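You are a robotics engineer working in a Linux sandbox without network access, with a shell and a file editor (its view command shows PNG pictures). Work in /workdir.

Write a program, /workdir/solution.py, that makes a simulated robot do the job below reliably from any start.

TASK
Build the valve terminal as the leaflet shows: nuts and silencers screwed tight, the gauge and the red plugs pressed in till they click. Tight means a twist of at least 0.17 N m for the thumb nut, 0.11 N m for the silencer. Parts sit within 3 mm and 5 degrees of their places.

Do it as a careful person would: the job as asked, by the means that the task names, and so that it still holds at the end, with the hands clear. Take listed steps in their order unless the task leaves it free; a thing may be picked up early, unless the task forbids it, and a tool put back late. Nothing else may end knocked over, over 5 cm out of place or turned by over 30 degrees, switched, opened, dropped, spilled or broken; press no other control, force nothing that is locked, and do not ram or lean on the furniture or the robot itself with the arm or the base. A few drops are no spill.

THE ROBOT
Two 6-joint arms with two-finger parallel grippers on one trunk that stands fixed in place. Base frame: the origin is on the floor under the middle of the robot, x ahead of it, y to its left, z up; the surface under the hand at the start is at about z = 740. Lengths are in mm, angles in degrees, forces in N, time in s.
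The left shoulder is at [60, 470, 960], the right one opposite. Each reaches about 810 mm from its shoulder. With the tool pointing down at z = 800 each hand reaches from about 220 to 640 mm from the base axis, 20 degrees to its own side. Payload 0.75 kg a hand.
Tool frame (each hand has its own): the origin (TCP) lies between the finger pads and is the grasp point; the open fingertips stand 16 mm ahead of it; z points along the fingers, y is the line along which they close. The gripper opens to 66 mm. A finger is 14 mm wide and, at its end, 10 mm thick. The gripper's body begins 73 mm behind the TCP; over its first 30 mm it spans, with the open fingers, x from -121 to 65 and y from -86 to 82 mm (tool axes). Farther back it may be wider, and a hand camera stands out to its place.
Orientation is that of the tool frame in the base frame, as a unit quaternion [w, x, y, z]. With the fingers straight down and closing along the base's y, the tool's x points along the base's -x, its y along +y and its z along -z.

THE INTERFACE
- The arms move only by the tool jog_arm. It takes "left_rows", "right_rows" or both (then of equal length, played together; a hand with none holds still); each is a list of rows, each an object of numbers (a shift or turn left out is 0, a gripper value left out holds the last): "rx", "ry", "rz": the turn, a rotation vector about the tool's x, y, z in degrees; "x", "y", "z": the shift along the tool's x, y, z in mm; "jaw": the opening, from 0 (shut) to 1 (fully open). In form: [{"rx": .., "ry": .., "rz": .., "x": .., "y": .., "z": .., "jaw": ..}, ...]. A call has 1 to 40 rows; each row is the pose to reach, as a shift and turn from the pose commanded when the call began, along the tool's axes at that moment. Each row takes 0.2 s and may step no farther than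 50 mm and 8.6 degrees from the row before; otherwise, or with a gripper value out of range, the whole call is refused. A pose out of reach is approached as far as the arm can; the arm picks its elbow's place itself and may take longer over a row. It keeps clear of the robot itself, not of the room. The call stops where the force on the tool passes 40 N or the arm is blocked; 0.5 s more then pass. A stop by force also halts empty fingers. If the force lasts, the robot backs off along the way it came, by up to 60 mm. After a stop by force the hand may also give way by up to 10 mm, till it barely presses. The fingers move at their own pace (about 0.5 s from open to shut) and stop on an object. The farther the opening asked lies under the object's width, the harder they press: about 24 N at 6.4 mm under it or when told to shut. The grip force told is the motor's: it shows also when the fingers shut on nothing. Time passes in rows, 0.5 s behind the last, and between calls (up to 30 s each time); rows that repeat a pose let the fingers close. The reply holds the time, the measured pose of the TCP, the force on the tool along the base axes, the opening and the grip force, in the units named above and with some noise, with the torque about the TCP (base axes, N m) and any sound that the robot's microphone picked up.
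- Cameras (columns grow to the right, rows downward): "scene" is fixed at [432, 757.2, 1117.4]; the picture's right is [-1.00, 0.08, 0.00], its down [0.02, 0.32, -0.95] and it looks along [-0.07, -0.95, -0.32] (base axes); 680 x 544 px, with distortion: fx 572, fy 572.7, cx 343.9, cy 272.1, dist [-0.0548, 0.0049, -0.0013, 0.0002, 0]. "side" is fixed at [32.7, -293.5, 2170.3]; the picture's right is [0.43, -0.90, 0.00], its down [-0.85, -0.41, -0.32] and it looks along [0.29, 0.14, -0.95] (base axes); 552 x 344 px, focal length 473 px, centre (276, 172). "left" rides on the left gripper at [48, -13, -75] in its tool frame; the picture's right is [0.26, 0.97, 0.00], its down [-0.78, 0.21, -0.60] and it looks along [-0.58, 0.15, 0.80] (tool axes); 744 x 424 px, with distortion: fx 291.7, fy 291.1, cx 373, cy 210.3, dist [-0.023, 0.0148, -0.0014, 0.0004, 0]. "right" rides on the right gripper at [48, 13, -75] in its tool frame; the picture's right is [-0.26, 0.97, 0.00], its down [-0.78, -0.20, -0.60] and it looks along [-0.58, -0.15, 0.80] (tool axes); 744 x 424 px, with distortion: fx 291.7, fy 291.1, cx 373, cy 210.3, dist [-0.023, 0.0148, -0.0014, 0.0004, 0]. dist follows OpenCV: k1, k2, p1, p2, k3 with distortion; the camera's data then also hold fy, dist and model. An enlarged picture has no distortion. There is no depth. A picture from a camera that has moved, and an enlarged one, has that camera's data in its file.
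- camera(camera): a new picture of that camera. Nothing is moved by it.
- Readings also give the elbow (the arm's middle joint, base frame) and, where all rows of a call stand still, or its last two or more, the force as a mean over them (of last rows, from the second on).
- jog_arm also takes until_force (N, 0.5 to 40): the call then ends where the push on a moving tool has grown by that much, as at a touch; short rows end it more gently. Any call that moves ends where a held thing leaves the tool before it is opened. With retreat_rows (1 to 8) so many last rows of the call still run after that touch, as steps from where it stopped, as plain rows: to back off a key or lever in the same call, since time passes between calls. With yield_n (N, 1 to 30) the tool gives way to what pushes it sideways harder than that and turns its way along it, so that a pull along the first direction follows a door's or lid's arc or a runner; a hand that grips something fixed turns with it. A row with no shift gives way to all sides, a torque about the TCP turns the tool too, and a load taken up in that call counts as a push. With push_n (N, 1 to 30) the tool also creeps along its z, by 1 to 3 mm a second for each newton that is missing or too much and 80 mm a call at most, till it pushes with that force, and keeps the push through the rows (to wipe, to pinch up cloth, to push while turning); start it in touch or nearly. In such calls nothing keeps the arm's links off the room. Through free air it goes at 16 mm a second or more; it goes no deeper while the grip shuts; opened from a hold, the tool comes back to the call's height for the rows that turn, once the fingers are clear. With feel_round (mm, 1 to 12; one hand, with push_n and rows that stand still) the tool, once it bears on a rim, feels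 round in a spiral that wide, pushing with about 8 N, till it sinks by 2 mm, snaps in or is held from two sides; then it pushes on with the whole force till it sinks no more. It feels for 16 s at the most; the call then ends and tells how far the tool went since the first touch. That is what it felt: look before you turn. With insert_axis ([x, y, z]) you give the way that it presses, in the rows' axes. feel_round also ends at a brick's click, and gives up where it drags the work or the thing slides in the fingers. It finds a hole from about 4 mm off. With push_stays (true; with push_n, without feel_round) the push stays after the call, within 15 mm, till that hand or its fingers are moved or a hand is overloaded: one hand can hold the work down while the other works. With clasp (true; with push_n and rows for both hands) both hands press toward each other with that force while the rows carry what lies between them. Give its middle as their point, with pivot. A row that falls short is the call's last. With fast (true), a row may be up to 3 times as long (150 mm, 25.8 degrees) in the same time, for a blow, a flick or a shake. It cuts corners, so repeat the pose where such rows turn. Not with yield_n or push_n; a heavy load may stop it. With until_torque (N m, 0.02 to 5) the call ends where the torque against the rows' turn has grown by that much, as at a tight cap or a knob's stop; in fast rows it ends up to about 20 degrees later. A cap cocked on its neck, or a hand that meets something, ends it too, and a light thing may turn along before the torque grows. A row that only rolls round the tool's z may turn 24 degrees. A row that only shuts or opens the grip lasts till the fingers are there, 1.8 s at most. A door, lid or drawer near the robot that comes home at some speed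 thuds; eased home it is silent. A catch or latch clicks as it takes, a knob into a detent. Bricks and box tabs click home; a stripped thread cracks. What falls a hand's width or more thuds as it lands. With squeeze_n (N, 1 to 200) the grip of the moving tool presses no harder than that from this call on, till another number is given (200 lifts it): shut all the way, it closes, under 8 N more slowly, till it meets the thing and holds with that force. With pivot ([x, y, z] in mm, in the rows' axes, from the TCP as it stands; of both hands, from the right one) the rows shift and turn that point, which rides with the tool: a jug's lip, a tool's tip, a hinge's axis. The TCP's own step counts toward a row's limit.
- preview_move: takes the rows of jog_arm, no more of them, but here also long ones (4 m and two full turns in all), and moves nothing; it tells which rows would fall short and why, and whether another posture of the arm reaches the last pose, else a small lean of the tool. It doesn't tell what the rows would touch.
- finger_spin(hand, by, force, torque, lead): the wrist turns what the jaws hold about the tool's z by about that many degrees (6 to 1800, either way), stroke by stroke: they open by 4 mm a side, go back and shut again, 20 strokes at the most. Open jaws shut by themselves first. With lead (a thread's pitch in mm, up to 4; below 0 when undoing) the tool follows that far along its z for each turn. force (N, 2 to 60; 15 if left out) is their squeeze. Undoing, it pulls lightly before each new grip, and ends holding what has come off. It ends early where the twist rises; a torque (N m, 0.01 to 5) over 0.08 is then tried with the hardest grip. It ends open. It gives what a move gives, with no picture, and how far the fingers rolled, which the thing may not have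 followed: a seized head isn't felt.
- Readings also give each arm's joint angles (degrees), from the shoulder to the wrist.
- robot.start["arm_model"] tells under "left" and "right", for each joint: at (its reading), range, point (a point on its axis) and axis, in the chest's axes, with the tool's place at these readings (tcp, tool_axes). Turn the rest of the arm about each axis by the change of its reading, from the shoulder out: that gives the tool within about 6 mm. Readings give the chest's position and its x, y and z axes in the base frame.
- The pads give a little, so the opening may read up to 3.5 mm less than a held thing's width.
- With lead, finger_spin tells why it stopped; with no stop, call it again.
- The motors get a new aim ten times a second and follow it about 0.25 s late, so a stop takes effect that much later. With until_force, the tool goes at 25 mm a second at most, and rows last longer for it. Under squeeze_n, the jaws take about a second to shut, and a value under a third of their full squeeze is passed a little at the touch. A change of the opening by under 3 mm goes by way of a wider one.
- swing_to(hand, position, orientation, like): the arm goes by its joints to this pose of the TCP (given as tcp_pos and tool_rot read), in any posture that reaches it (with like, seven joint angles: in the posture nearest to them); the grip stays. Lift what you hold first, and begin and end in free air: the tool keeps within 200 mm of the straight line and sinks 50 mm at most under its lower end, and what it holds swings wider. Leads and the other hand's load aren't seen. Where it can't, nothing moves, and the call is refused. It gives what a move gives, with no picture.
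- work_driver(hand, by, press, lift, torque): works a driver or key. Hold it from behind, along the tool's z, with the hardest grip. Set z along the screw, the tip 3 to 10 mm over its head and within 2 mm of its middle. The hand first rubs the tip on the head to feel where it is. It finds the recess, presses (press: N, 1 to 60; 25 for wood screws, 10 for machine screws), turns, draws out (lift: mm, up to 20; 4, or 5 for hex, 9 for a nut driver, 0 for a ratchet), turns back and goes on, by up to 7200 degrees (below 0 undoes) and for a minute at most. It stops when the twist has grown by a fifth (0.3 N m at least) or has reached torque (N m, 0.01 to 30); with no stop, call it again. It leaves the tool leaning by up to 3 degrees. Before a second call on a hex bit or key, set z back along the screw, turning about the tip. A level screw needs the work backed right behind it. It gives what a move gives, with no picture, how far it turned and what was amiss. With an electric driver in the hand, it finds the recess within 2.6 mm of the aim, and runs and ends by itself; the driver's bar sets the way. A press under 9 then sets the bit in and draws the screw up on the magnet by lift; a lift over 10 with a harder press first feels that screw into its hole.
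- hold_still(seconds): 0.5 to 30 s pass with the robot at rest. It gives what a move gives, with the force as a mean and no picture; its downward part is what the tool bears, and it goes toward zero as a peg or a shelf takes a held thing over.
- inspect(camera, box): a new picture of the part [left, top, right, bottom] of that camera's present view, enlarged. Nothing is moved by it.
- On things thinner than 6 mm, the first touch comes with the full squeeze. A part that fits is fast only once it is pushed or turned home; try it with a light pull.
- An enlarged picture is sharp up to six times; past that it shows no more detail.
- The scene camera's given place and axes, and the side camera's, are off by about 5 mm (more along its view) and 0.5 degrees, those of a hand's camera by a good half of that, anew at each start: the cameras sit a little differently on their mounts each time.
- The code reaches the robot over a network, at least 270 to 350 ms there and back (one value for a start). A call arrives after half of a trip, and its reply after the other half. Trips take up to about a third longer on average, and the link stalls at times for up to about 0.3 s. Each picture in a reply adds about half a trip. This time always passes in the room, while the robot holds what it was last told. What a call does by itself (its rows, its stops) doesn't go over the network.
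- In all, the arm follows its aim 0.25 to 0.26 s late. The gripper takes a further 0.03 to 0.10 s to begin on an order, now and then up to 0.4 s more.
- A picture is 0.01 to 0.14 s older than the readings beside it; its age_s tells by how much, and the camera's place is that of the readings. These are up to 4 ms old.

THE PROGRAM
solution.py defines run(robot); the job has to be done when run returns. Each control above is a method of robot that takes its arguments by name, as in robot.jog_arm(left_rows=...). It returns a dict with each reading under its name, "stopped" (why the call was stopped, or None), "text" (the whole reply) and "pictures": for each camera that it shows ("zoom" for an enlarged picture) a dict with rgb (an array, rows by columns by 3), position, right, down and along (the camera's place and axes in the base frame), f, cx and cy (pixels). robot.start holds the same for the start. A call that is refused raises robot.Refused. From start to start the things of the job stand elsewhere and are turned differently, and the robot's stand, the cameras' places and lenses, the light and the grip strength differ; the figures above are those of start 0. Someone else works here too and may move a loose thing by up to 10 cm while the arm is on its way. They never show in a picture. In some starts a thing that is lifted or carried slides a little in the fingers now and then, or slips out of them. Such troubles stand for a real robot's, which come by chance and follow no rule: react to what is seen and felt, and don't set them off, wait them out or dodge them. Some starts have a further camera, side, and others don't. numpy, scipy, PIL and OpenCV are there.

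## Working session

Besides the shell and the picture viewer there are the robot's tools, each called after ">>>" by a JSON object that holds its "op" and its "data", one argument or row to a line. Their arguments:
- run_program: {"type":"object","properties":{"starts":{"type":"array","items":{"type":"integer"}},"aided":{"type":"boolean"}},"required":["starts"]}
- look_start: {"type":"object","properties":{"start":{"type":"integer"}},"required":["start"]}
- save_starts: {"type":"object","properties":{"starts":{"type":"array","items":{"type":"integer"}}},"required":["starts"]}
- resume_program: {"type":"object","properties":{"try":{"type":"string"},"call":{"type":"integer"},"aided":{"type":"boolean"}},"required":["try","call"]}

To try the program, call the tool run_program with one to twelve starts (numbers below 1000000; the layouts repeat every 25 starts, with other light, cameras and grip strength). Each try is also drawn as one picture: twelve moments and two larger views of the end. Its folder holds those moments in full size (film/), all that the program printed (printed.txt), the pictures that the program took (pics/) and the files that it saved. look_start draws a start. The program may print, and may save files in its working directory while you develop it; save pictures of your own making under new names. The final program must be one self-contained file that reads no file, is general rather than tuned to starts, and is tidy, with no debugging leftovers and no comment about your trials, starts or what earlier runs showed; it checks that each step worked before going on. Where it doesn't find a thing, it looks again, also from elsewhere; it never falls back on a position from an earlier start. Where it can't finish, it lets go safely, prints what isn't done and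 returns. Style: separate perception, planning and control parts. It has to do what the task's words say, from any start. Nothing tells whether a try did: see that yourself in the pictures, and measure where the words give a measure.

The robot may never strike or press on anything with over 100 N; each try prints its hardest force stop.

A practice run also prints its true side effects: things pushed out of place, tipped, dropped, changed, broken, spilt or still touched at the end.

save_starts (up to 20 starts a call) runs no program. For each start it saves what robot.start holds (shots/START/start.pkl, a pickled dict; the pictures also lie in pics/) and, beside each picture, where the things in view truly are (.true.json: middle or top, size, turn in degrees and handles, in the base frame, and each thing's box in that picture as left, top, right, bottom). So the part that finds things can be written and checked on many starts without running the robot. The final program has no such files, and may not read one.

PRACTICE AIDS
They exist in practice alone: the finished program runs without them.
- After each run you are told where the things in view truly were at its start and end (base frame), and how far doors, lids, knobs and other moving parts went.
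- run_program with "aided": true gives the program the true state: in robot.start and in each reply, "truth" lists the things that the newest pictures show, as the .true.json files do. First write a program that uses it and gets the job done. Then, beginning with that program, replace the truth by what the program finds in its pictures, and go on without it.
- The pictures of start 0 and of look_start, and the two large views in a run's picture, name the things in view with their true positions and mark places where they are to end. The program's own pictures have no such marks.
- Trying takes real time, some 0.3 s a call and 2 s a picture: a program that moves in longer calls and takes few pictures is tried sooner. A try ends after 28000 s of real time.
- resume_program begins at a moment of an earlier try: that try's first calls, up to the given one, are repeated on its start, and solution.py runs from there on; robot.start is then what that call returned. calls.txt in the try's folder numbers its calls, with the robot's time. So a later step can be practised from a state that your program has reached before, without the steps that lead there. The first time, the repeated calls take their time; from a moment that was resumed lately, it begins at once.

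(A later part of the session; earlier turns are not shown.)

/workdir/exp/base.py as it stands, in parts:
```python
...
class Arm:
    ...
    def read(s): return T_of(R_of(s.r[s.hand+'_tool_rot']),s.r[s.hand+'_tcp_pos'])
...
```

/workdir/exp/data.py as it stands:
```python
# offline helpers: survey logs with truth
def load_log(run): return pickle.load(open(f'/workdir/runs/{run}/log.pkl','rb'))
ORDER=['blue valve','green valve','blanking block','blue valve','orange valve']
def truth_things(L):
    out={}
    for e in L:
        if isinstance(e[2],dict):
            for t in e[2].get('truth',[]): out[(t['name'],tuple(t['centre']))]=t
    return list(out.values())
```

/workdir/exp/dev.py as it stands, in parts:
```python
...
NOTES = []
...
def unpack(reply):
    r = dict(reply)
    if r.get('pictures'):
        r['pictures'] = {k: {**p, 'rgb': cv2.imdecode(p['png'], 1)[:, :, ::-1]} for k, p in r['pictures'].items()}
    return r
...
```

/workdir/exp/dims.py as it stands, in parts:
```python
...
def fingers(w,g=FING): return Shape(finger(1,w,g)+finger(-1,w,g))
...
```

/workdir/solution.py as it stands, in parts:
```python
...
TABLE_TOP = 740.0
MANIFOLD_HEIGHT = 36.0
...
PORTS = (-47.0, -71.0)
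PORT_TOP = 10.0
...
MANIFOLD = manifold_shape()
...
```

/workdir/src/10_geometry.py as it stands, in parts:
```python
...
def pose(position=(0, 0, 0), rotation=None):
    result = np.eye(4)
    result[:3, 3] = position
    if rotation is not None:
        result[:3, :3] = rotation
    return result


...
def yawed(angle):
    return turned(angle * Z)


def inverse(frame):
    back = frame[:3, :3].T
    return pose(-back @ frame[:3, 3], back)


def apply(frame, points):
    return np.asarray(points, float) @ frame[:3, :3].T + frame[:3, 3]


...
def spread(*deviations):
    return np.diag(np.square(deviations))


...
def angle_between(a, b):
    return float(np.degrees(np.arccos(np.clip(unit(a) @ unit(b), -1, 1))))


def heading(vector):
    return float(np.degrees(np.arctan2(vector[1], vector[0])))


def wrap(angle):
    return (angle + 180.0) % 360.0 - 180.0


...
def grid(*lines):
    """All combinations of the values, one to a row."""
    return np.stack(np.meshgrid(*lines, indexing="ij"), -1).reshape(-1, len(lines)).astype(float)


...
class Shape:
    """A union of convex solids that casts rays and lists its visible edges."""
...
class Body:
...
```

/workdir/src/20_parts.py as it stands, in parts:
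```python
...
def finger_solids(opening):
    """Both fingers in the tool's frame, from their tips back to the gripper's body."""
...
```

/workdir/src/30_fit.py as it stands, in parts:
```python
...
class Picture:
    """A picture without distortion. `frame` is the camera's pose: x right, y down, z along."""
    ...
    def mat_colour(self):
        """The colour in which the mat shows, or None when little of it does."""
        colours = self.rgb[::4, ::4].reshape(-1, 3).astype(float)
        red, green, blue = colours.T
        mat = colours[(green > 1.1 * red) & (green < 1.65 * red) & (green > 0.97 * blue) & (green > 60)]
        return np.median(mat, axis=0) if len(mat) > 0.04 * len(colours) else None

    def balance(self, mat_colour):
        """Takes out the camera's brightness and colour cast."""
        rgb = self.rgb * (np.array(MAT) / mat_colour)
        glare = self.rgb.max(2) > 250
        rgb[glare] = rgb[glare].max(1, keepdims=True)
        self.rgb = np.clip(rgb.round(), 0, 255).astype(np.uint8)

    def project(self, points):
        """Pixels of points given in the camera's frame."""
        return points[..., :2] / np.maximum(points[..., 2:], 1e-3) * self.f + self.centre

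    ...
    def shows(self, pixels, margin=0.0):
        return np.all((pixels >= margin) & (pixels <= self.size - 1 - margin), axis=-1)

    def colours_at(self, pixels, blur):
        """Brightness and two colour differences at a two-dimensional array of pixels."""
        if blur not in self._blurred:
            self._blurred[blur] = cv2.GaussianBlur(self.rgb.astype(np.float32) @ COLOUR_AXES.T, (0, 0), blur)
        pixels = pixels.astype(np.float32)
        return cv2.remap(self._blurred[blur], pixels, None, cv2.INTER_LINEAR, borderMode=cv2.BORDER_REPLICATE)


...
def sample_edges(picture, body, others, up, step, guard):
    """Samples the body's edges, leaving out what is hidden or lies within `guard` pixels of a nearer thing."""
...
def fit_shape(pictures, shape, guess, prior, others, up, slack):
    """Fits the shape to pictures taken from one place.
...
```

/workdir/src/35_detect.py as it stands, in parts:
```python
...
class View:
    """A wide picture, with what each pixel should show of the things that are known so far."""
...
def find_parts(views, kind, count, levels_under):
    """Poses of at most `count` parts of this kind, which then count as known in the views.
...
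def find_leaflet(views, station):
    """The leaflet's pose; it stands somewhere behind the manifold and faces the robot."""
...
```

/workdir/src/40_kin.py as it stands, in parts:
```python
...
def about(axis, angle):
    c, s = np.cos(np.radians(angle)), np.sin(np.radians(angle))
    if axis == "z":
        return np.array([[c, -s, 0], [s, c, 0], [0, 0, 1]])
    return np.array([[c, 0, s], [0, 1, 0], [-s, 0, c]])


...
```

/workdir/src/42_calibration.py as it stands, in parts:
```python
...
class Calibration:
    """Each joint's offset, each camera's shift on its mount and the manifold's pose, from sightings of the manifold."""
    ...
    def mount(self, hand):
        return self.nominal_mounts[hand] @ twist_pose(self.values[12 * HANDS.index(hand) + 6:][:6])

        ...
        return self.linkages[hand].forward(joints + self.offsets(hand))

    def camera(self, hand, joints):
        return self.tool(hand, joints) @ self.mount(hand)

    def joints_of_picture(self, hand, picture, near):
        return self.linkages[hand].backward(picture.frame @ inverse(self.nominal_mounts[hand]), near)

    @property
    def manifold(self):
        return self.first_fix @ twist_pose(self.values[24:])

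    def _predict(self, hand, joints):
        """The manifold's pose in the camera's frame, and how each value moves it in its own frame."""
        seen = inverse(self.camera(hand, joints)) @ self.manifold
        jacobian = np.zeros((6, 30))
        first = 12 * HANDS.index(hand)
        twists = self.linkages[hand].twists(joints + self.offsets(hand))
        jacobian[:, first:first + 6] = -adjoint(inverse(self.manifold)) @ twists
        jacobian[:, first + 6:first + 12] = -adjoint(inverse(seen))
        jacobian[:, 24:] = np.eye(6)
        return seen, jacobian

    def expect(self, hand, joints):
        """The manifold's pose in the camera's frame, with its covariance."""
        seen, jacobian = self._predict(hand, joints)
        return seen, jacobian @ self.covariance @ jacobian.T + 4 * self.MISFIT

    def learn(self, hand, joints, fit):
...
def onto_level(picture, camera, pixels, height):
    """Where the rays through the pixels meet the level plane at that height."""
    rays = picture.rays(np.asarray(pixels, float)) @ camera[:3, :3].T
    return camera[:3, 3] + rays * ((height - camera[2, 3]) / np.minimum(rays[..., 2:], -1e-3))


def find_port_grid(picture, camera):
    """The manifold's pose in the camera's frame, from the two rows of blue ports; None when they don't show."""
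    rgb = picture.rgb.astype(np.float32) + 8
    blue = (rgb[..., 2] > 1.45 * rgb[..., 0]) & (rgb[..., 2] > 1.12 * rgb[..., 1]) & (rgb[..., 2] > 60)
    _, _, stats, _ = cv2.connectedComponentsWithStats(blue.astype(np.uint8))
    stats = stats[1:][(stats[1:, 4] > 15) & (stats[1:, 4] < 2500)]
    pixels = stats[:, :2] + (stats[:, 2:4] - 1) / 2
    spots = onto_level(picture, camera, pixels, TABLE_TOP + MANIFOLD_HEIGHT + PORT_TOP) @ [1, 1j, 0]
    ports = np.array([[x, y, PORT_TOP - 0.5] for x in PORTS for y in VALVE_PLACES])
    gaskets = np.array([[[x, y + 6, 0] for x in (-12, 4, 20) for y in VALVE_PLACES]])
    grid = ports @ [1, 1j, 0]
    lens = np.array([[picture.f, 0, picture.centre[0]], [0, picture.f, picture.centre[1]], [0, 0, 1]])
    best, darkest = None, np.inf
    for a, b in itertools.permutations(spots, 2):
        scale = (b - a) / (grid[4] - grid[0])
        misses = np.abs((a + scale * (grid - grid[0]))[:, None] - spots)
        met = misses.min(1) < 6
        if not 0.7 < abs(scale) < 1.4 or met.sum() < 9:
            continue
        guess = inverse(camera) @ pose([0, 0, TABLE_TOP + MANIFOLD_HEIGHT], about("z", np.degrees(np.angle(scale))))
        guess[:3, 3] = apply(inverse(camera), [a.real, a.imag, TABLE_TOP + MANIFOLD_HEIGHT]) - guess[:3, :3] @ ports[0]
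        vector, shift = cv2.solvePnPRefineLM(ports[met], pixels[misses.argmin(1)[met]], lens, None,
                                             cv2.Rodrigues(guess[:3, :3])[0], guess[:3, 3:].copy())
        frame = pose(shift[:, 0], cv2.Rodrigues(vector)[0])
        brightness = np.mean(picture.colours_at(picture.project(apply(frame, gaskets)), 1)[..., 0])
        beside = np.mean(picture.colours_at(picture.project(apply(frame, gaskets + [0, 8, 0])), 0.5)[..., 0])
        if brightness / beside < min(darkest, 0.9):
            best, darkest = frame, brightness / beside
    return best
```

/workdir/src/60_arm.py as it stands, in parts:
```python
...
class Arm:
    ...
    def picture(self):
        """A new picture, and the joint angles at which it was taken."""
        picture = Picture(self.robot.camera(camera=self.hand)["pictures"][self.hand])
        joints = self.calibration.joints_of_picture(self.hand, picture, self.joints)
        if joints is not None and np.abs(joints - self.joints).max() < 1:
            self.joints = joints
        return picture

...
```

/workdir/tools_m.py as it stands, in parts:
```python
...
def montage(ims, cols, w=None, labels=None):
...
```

```bash
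cd /workdir && ./py - <<'EOF'
s=open('src/42_calibration.py').read()
a=s.index('def find_port_grid')
s=s[:a]+'''def find_port_grid(picture, camera):
    """The manifold's pose in the camera's frame, from the two rows of blue ports; None when they don't show."""
    red, green, blue = np.moveaxis(picture.rgb.astype(np.float32) + 8, 2, 0)
    mask = (blue > 1.4 * red) & (blue > 1.12 * green) & (blue > 60)
    stats = cv2.connectedComponentsWithStats(mask.astype(np.uint8))[2][1:]
    whole = picture.shows(stats[:, :2], 1) & picture.shows(stats[:, :2] + stats[:, 2:4], 1)
    stats = stats[whole & (stats[:, 4] > 15) & (stats[:, 4] < 2500)]
    pixels = stats[:, :2] + (stats[:, 2:4] - 1) / 2
    top = TABLE_TOP + MANIFOLD_HEIGHT
    spots = onto_level(picture, camera, pixels, top + PORT_TOP) @ [1, 1j, 0]
    ports = grid(PORTS, VALVE_PLACES, [PORT_TOP - 0.5])
    gaskets = grid((-12, 4, 20), VALVE_PLACES, [0])[None] + 6 * Y
    pattern = (ports - ports[0]) @ [1, 1j, 0]
    lens = np.array([[picture.f, 0, picture.centre[0]], [0, picture.f, picture.centre[1]], [0, 0, 1]])
    best, darkest = None, 0.9
    for first, last in itertools.permutations(spots, 2):
        scale = (last - first) / pattern[4]
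        misses = np.abs((first + scale * pattern)[:, None] - spots)
        met = misses.min(1) < 6
        if not 0.7 < abs(scale) < 1.4 or met.sum() < 9:
            continue
        guess = inverse(camera) @ pose((first.real, first.imag, top)) @ yawed(np.angle(scale, True)) @ pose(-ports[0])
        vector, shift = cv2.solvePnPRefineLM(ports[met], pixels[misses.argmin(1)[met]], lens, None,
                                             cv2.Rodrigues(guess[:3, :3])[0], guess[:3, 3:].copy())
        frame = pose(shift[:, 0], cv2.Rodrigues(vector)[0])
        brightness = np.mean(picture.colours_at(picture.project(apply(frame, gaskets)), 1)[..., 0])
        beside = np.mean(picture.colours_at(picture.project(apply(frame, gaskets + 8 * Y)), 0.5)[..., 0])
        if brightness / beside < darkest:
            best, darkest = frame, brightness / beside
    return best
'''
s=s.replace('''    @property
    def manifold(self):''','''    def knows(self, hand):
        return sum(sighting[0] == hand for sighting in self.sightings)

    @property
    def station(self):''').replace('self.manifold','self.station')
open('src/42_calibration.py','w').write(s)
EOF
cat > src/44_world.py <<'EOF'


# ======================================================================================
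# Perception: what is known of the table
# ======================================================================================

@dataclass(eq=False)
class Part:
    kind: Kind
    frame: np.ndarray


class World:
    """The station, the leaflet, the loose parts and the steps whose parts are in their seats."""

    def __init__(self, calibration):
        self.calibration = calibration
        self.leaflet = None
        self.loose = []
        self.seated = []

    @property
    def station(self):
        return self.calibration.station

    def fixtures(self):
        return ([Body(MANIFOLD, self.station), Body(BENCH, self.station)]
                + [Body(step.kind.shape, self.station @ step.seat) for step in self.seated])

    def bodies(self, without=None):
        leaflet = [] if self.leaflet is None else [Body(LEAFLET, self.leaflet)]
        return self.fixtures() + leaflet + [Body(part.kind.shape, part.frame) for part in self.loose if part is not without]

    def wanted(self, kind):
        """How many parts of this kind should still lie about."""
        return sum(step.kind is kind and all(step is not done for done in self.seated) for step in STEPS)

    def levels_under(self, eye, ray):
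        """The heights of the level faces on which a thing may rest that is seen along the ray."""
        levels = []
        for solid in MANIFOLD.solids[:2] + BENCH.solids[::-1]:
            level = apply(self.station, solid.top[0])[2]
            point = apply(inverse(self.station), eye + ray * (level + 12 - eye[2]) / ray[2])[:2]
            inside = min(np.min(point - solid.top[0, :2]), np.min(solid.top[2, :2] - point))
            levels += [level] * bool(inside > -3)
            if inside > 15:
                break
        return levels

    def view(self, picture, camera, fingers):
        view = View(picture, camera)
        view.add(Body(fingers.shape, camera @ fingers.frame), colours_known=False)
        for body in self.fixtures():
            view.add(body)
        return view

    def take_stock(self, views):
        """Finds the leaflet and all loose parts anew."""
        found = find_leaflet(views, self.station)
        self.leaflet = self.leaflet if found is None else found
        if self.leaflet is not None:
            for view in views:
                view.add(Body(LEAFLET, self.leaflet), colours_known=False)
        self.loose = [Part(kind, frame) for kind in KINDS if self.wanted(kind)
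                      for frame in find_parts(views, kind, self.wanted(kind), self.levels_under)]
EOF
cat > tmp/det.py <<'EOF'
import glob,sys
exec(''.join(open(f).read() for f in sorted(glob.glob('src/[1-4]*.py')))+open('exp/dev.py').read()+open('exp/data.py').read())
NAMES={'clamp bar':BAR,'thumb nut':NUT,'silencer':SILENCER,'blanking plug':PLUG,'pressure gauge':GAUGE}
def pics(L):
    for k,e in enumerate(L):
        if e[0]=='camera':
            h=e[1]['camera']; P=Picture(unpack(e[2])['pictures'][h]); P.balance(P.mat_colour()); yield k,h,P
def calib(L):
    C=Calibration(unpack(L[0][2])); sup=[]
    for k,h,P in pics(L):
        if k>24: break
        q=C.joints_of_picture(h,P,np.zeros(6)); cam=C.camera(h,q)
        if not C.knows(h):
            g=find_port_grid(P,cam); prior,slack=spread(4,4,8,5,8,2),5
            if g is None: sup.append(0); continue
        else: g,prior=C.expect(h,q); slack=2*np.sqrt(prior[0,0]+prior[1,1])
        for rep in range(2):
            F=fit_shape([P],MANIFOLD,g,prior,[Body(Shape(finger_solids(66)),inverse(C.mount(h))),Body(BENCH,g)],cam[2,:3],slack)
            if F.support>.75 and C.knows(h): break
            g=F.frame; slack=3
        sup.append(round(F.support,2))
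        if F.support>.75: C.learn(h,q,F)
    return C,sup
def overlay(v,bodies):
    im=v.picture.rgb[:,:,::-1].copy()
    for b in bodies:
        s=sample_edges(v.picture,Body(b.shape,inverse(v.camera)@b.frame),[],v.camera[2,:3],2,1)
        for p in s.pixels: im[int(round(p[1])),int(round(p[0]))]=(255,0,255)
    return im
for run in sys.argv[1:]:
    L=load_log(run); C,sup=calib(L); W=World(C); t0=time.time(); NOTES.clear()
    views=[W.view(P,C.camera(h,C.joints_of_picture(h,P,np.zeros(6))),Body(Shape(finger_solids(66)),inverse(C.mount(h)))) for k,h,P in pics(L) if k>24 and not 35<k<40 or len(L)<40 and k>14]
    t1=time.time(); W.take_stock(views); t2=time.time()
    out=[]; worst=[0,0]
    for i,t in enumerate(L[0][2]['truth'][:13]):
        kind=[BLUE_VALVE,GREEN_VALVE,BLANK,BLUE_VALVE,ORANGE_VALVE][i] if i<5 else NAMES[t['name']]
        c=[(np.linalg.norm(apply(p.frame,kind.shape.middle)-t['centre']),p) for p in W.loose if p.kind is kind]
        if not c: out.append('MISSING '+kind.name); continue
        d,p=min(c,key=lambda a:a[0]); tilt=angle_between(p.frame[:3,2],Z); dy=0 if kind.is_round else wrap(heading(p.frame[:,0])-t['yaw']-90)
        if kind is BAR: dy=wrap(2*dy)/2
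        if d>7 or abs(dy)>8 or abs(tilt-t['tilt'])>10: out.append(f'{kind.name} d={d:.0f} dyaw={dy:.0f} tilt={tilt:.0f}')
        else: worst=[max(worst[0],d),max(worst[1],abs(dy))]
    lf=[t for t in truth_things(L) if t['name']=='leaflet'][0]
    q=[float(n.split()[-1]) for n in NOTES if 'match' in n]
    print(run,'minsup',min(sup),'t %.0f %.0f'%(t1-t0,t2-t1),'worst',np.round(worst,1),'leaf',np.round(W.leaflet[:2,3]-lf['centre'][:2]),round(wrap(heading(W.leaflet[:,0])-lf['yaw']-90)),'q',np.sort(q)[:3],out,flush=True)
    if len(sys.argv)==2:
        print(''.join(NOTES)); from tools_m import montage
        cv2.imwrite('tmp/a.png',montage([overlay(views[i],W.bodies()) for i in (1,2,7)]+[cv2.cvtColor(np.where(views[2].background<0,60,views[2].background*2.8).astype(np.uint8),cv2.COLOR_GRAY2BGR)],2,900,['']*4))
EOF
./py tmp/det.py 017_start27
```

```text
017_start27 minsup 0.83 t 5 56 worst [3.3 3. ] leaf [3. 2.] 0 q [0.32 0.56 0.59] ['gauge d=617 dyaw=0 tilt=90']
[0 0] leaflet [794.15 -40.57 740.32] 0.56 0.75
[0 0] match blue valve [536.2   72.71 762.16] [0. 0. 1.] -145.0 3787.8 0.61 0.6
[0 0] match blue valve [475.84 287.82 762.16] [0. 0. 1.] 120.0 2743.91 0.6 0.59
[0 0] match green valve [504.34 142.78 762.16] [0. 0. 1.] 90.0 3410.04 0.6 0.56
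[0 0] match orange valve [337.25 223.06 762.16] [0. 0. 1.] -70.0 1378.16 0.78 0.78
[0 0] match clamp bar [640.61  59.22 744.51] [0. 0. 1.] 175.5 7955.0 0.86 0.85
[0 0] match gauge [651.04 208.11 757.43] [1. 0. 0.] 180.0 2400.36 0.7 0.69
[0 0] match blanking block [658.12 217.7  756.19] [0. 0. 1.] 115.0 1653.42 0.35 0.32
[0 0] match silencer [ 640.   -184.04  761.99] [0. 0. 1.] 0.0 1349.45 0.84 0.82
[0 0] match silencer [557.26 -92.26 761.99] [0. 0. 1.] 0.0 1045.3 0.85 0.84
[0 0] match red plug [ 456.79 -460.57  745.51] [1. 0. 0.] 77.5 640.84 0.88 0.85
[0 0] match red plug [ 510.48 -481.07  752.99] [0. 0. 1.] 0.0 481.39 0.77 0.73
[0 0] match thumb nut [507.42 -47.01 748.66] [0. 0. 1.] 0.0 1436.4 0.82 0.82
[0 0] match thumb nut [ 544.73 -193.8   748.66] [0. 0. 1.] 0.0 1392.7 0.8 0.8
```

View /workdir/tmp/a.png

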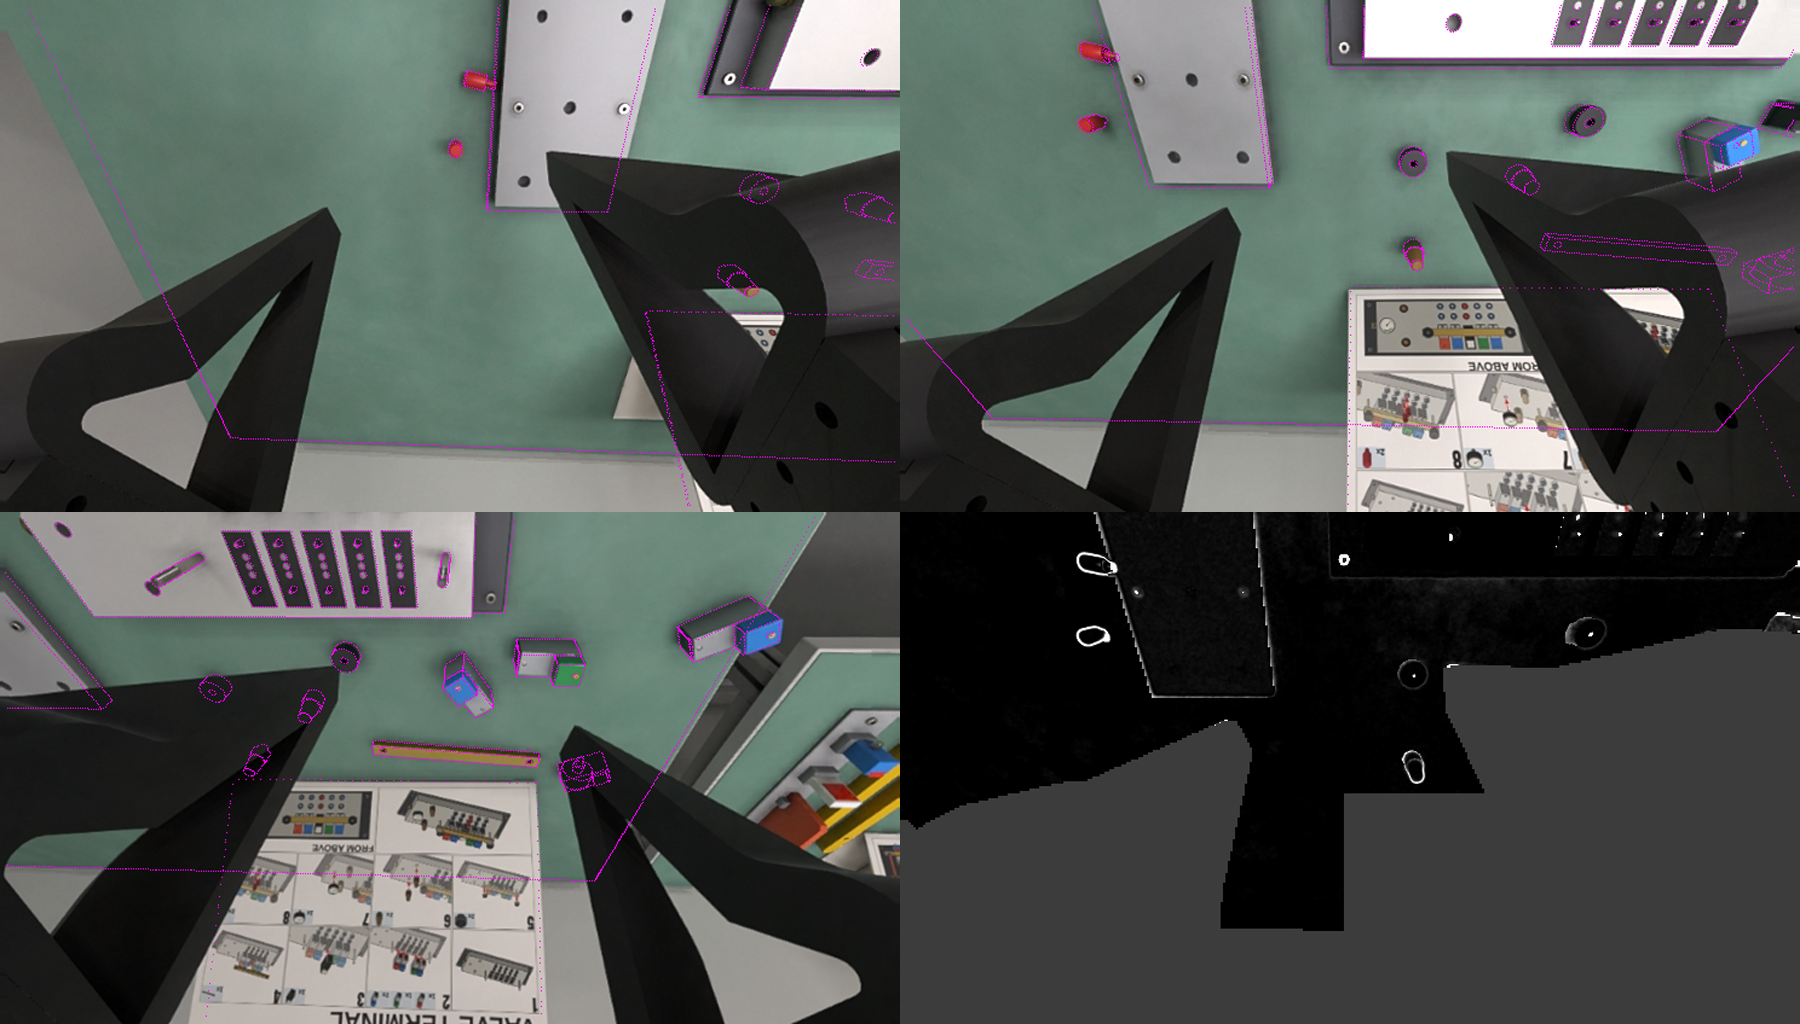

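```bash
cd /workdir && ls && wc -l src/*.py exp/*.py
```

```text
__pycache__
exp
mk
mont
pics
py
runs
shots
solution.py
src
src_old
start0
tmp
tools_m.py
  205 src/10_geometry.py
  152 src/20_parts.py
  236 src/30_fit.py
  201 src/35_detect.py
   65 src/40_kin.py
  128 src/42_calibration.py
   65 src/44_world.py
  145 src/60_arm.py
    4 exp/all.py
   29 exp/ba.py
   62 exp/base.py
    9 exp/data.py
   59 exp/dev.py
   53 exp/dims.py
   27 exp/e1.py
   44 exp/e2.py
   22 exp/e3.py
   15 exp/kin.py
  112 exp/x0.py
   14 exp/x1.py
   18 exp/x2.py
   22 exp/x3.py
   25 exp/x4.py
   19 exp/x5.py
   17 exp/x6.py
   16 exp/x7.py
 1764 total
```

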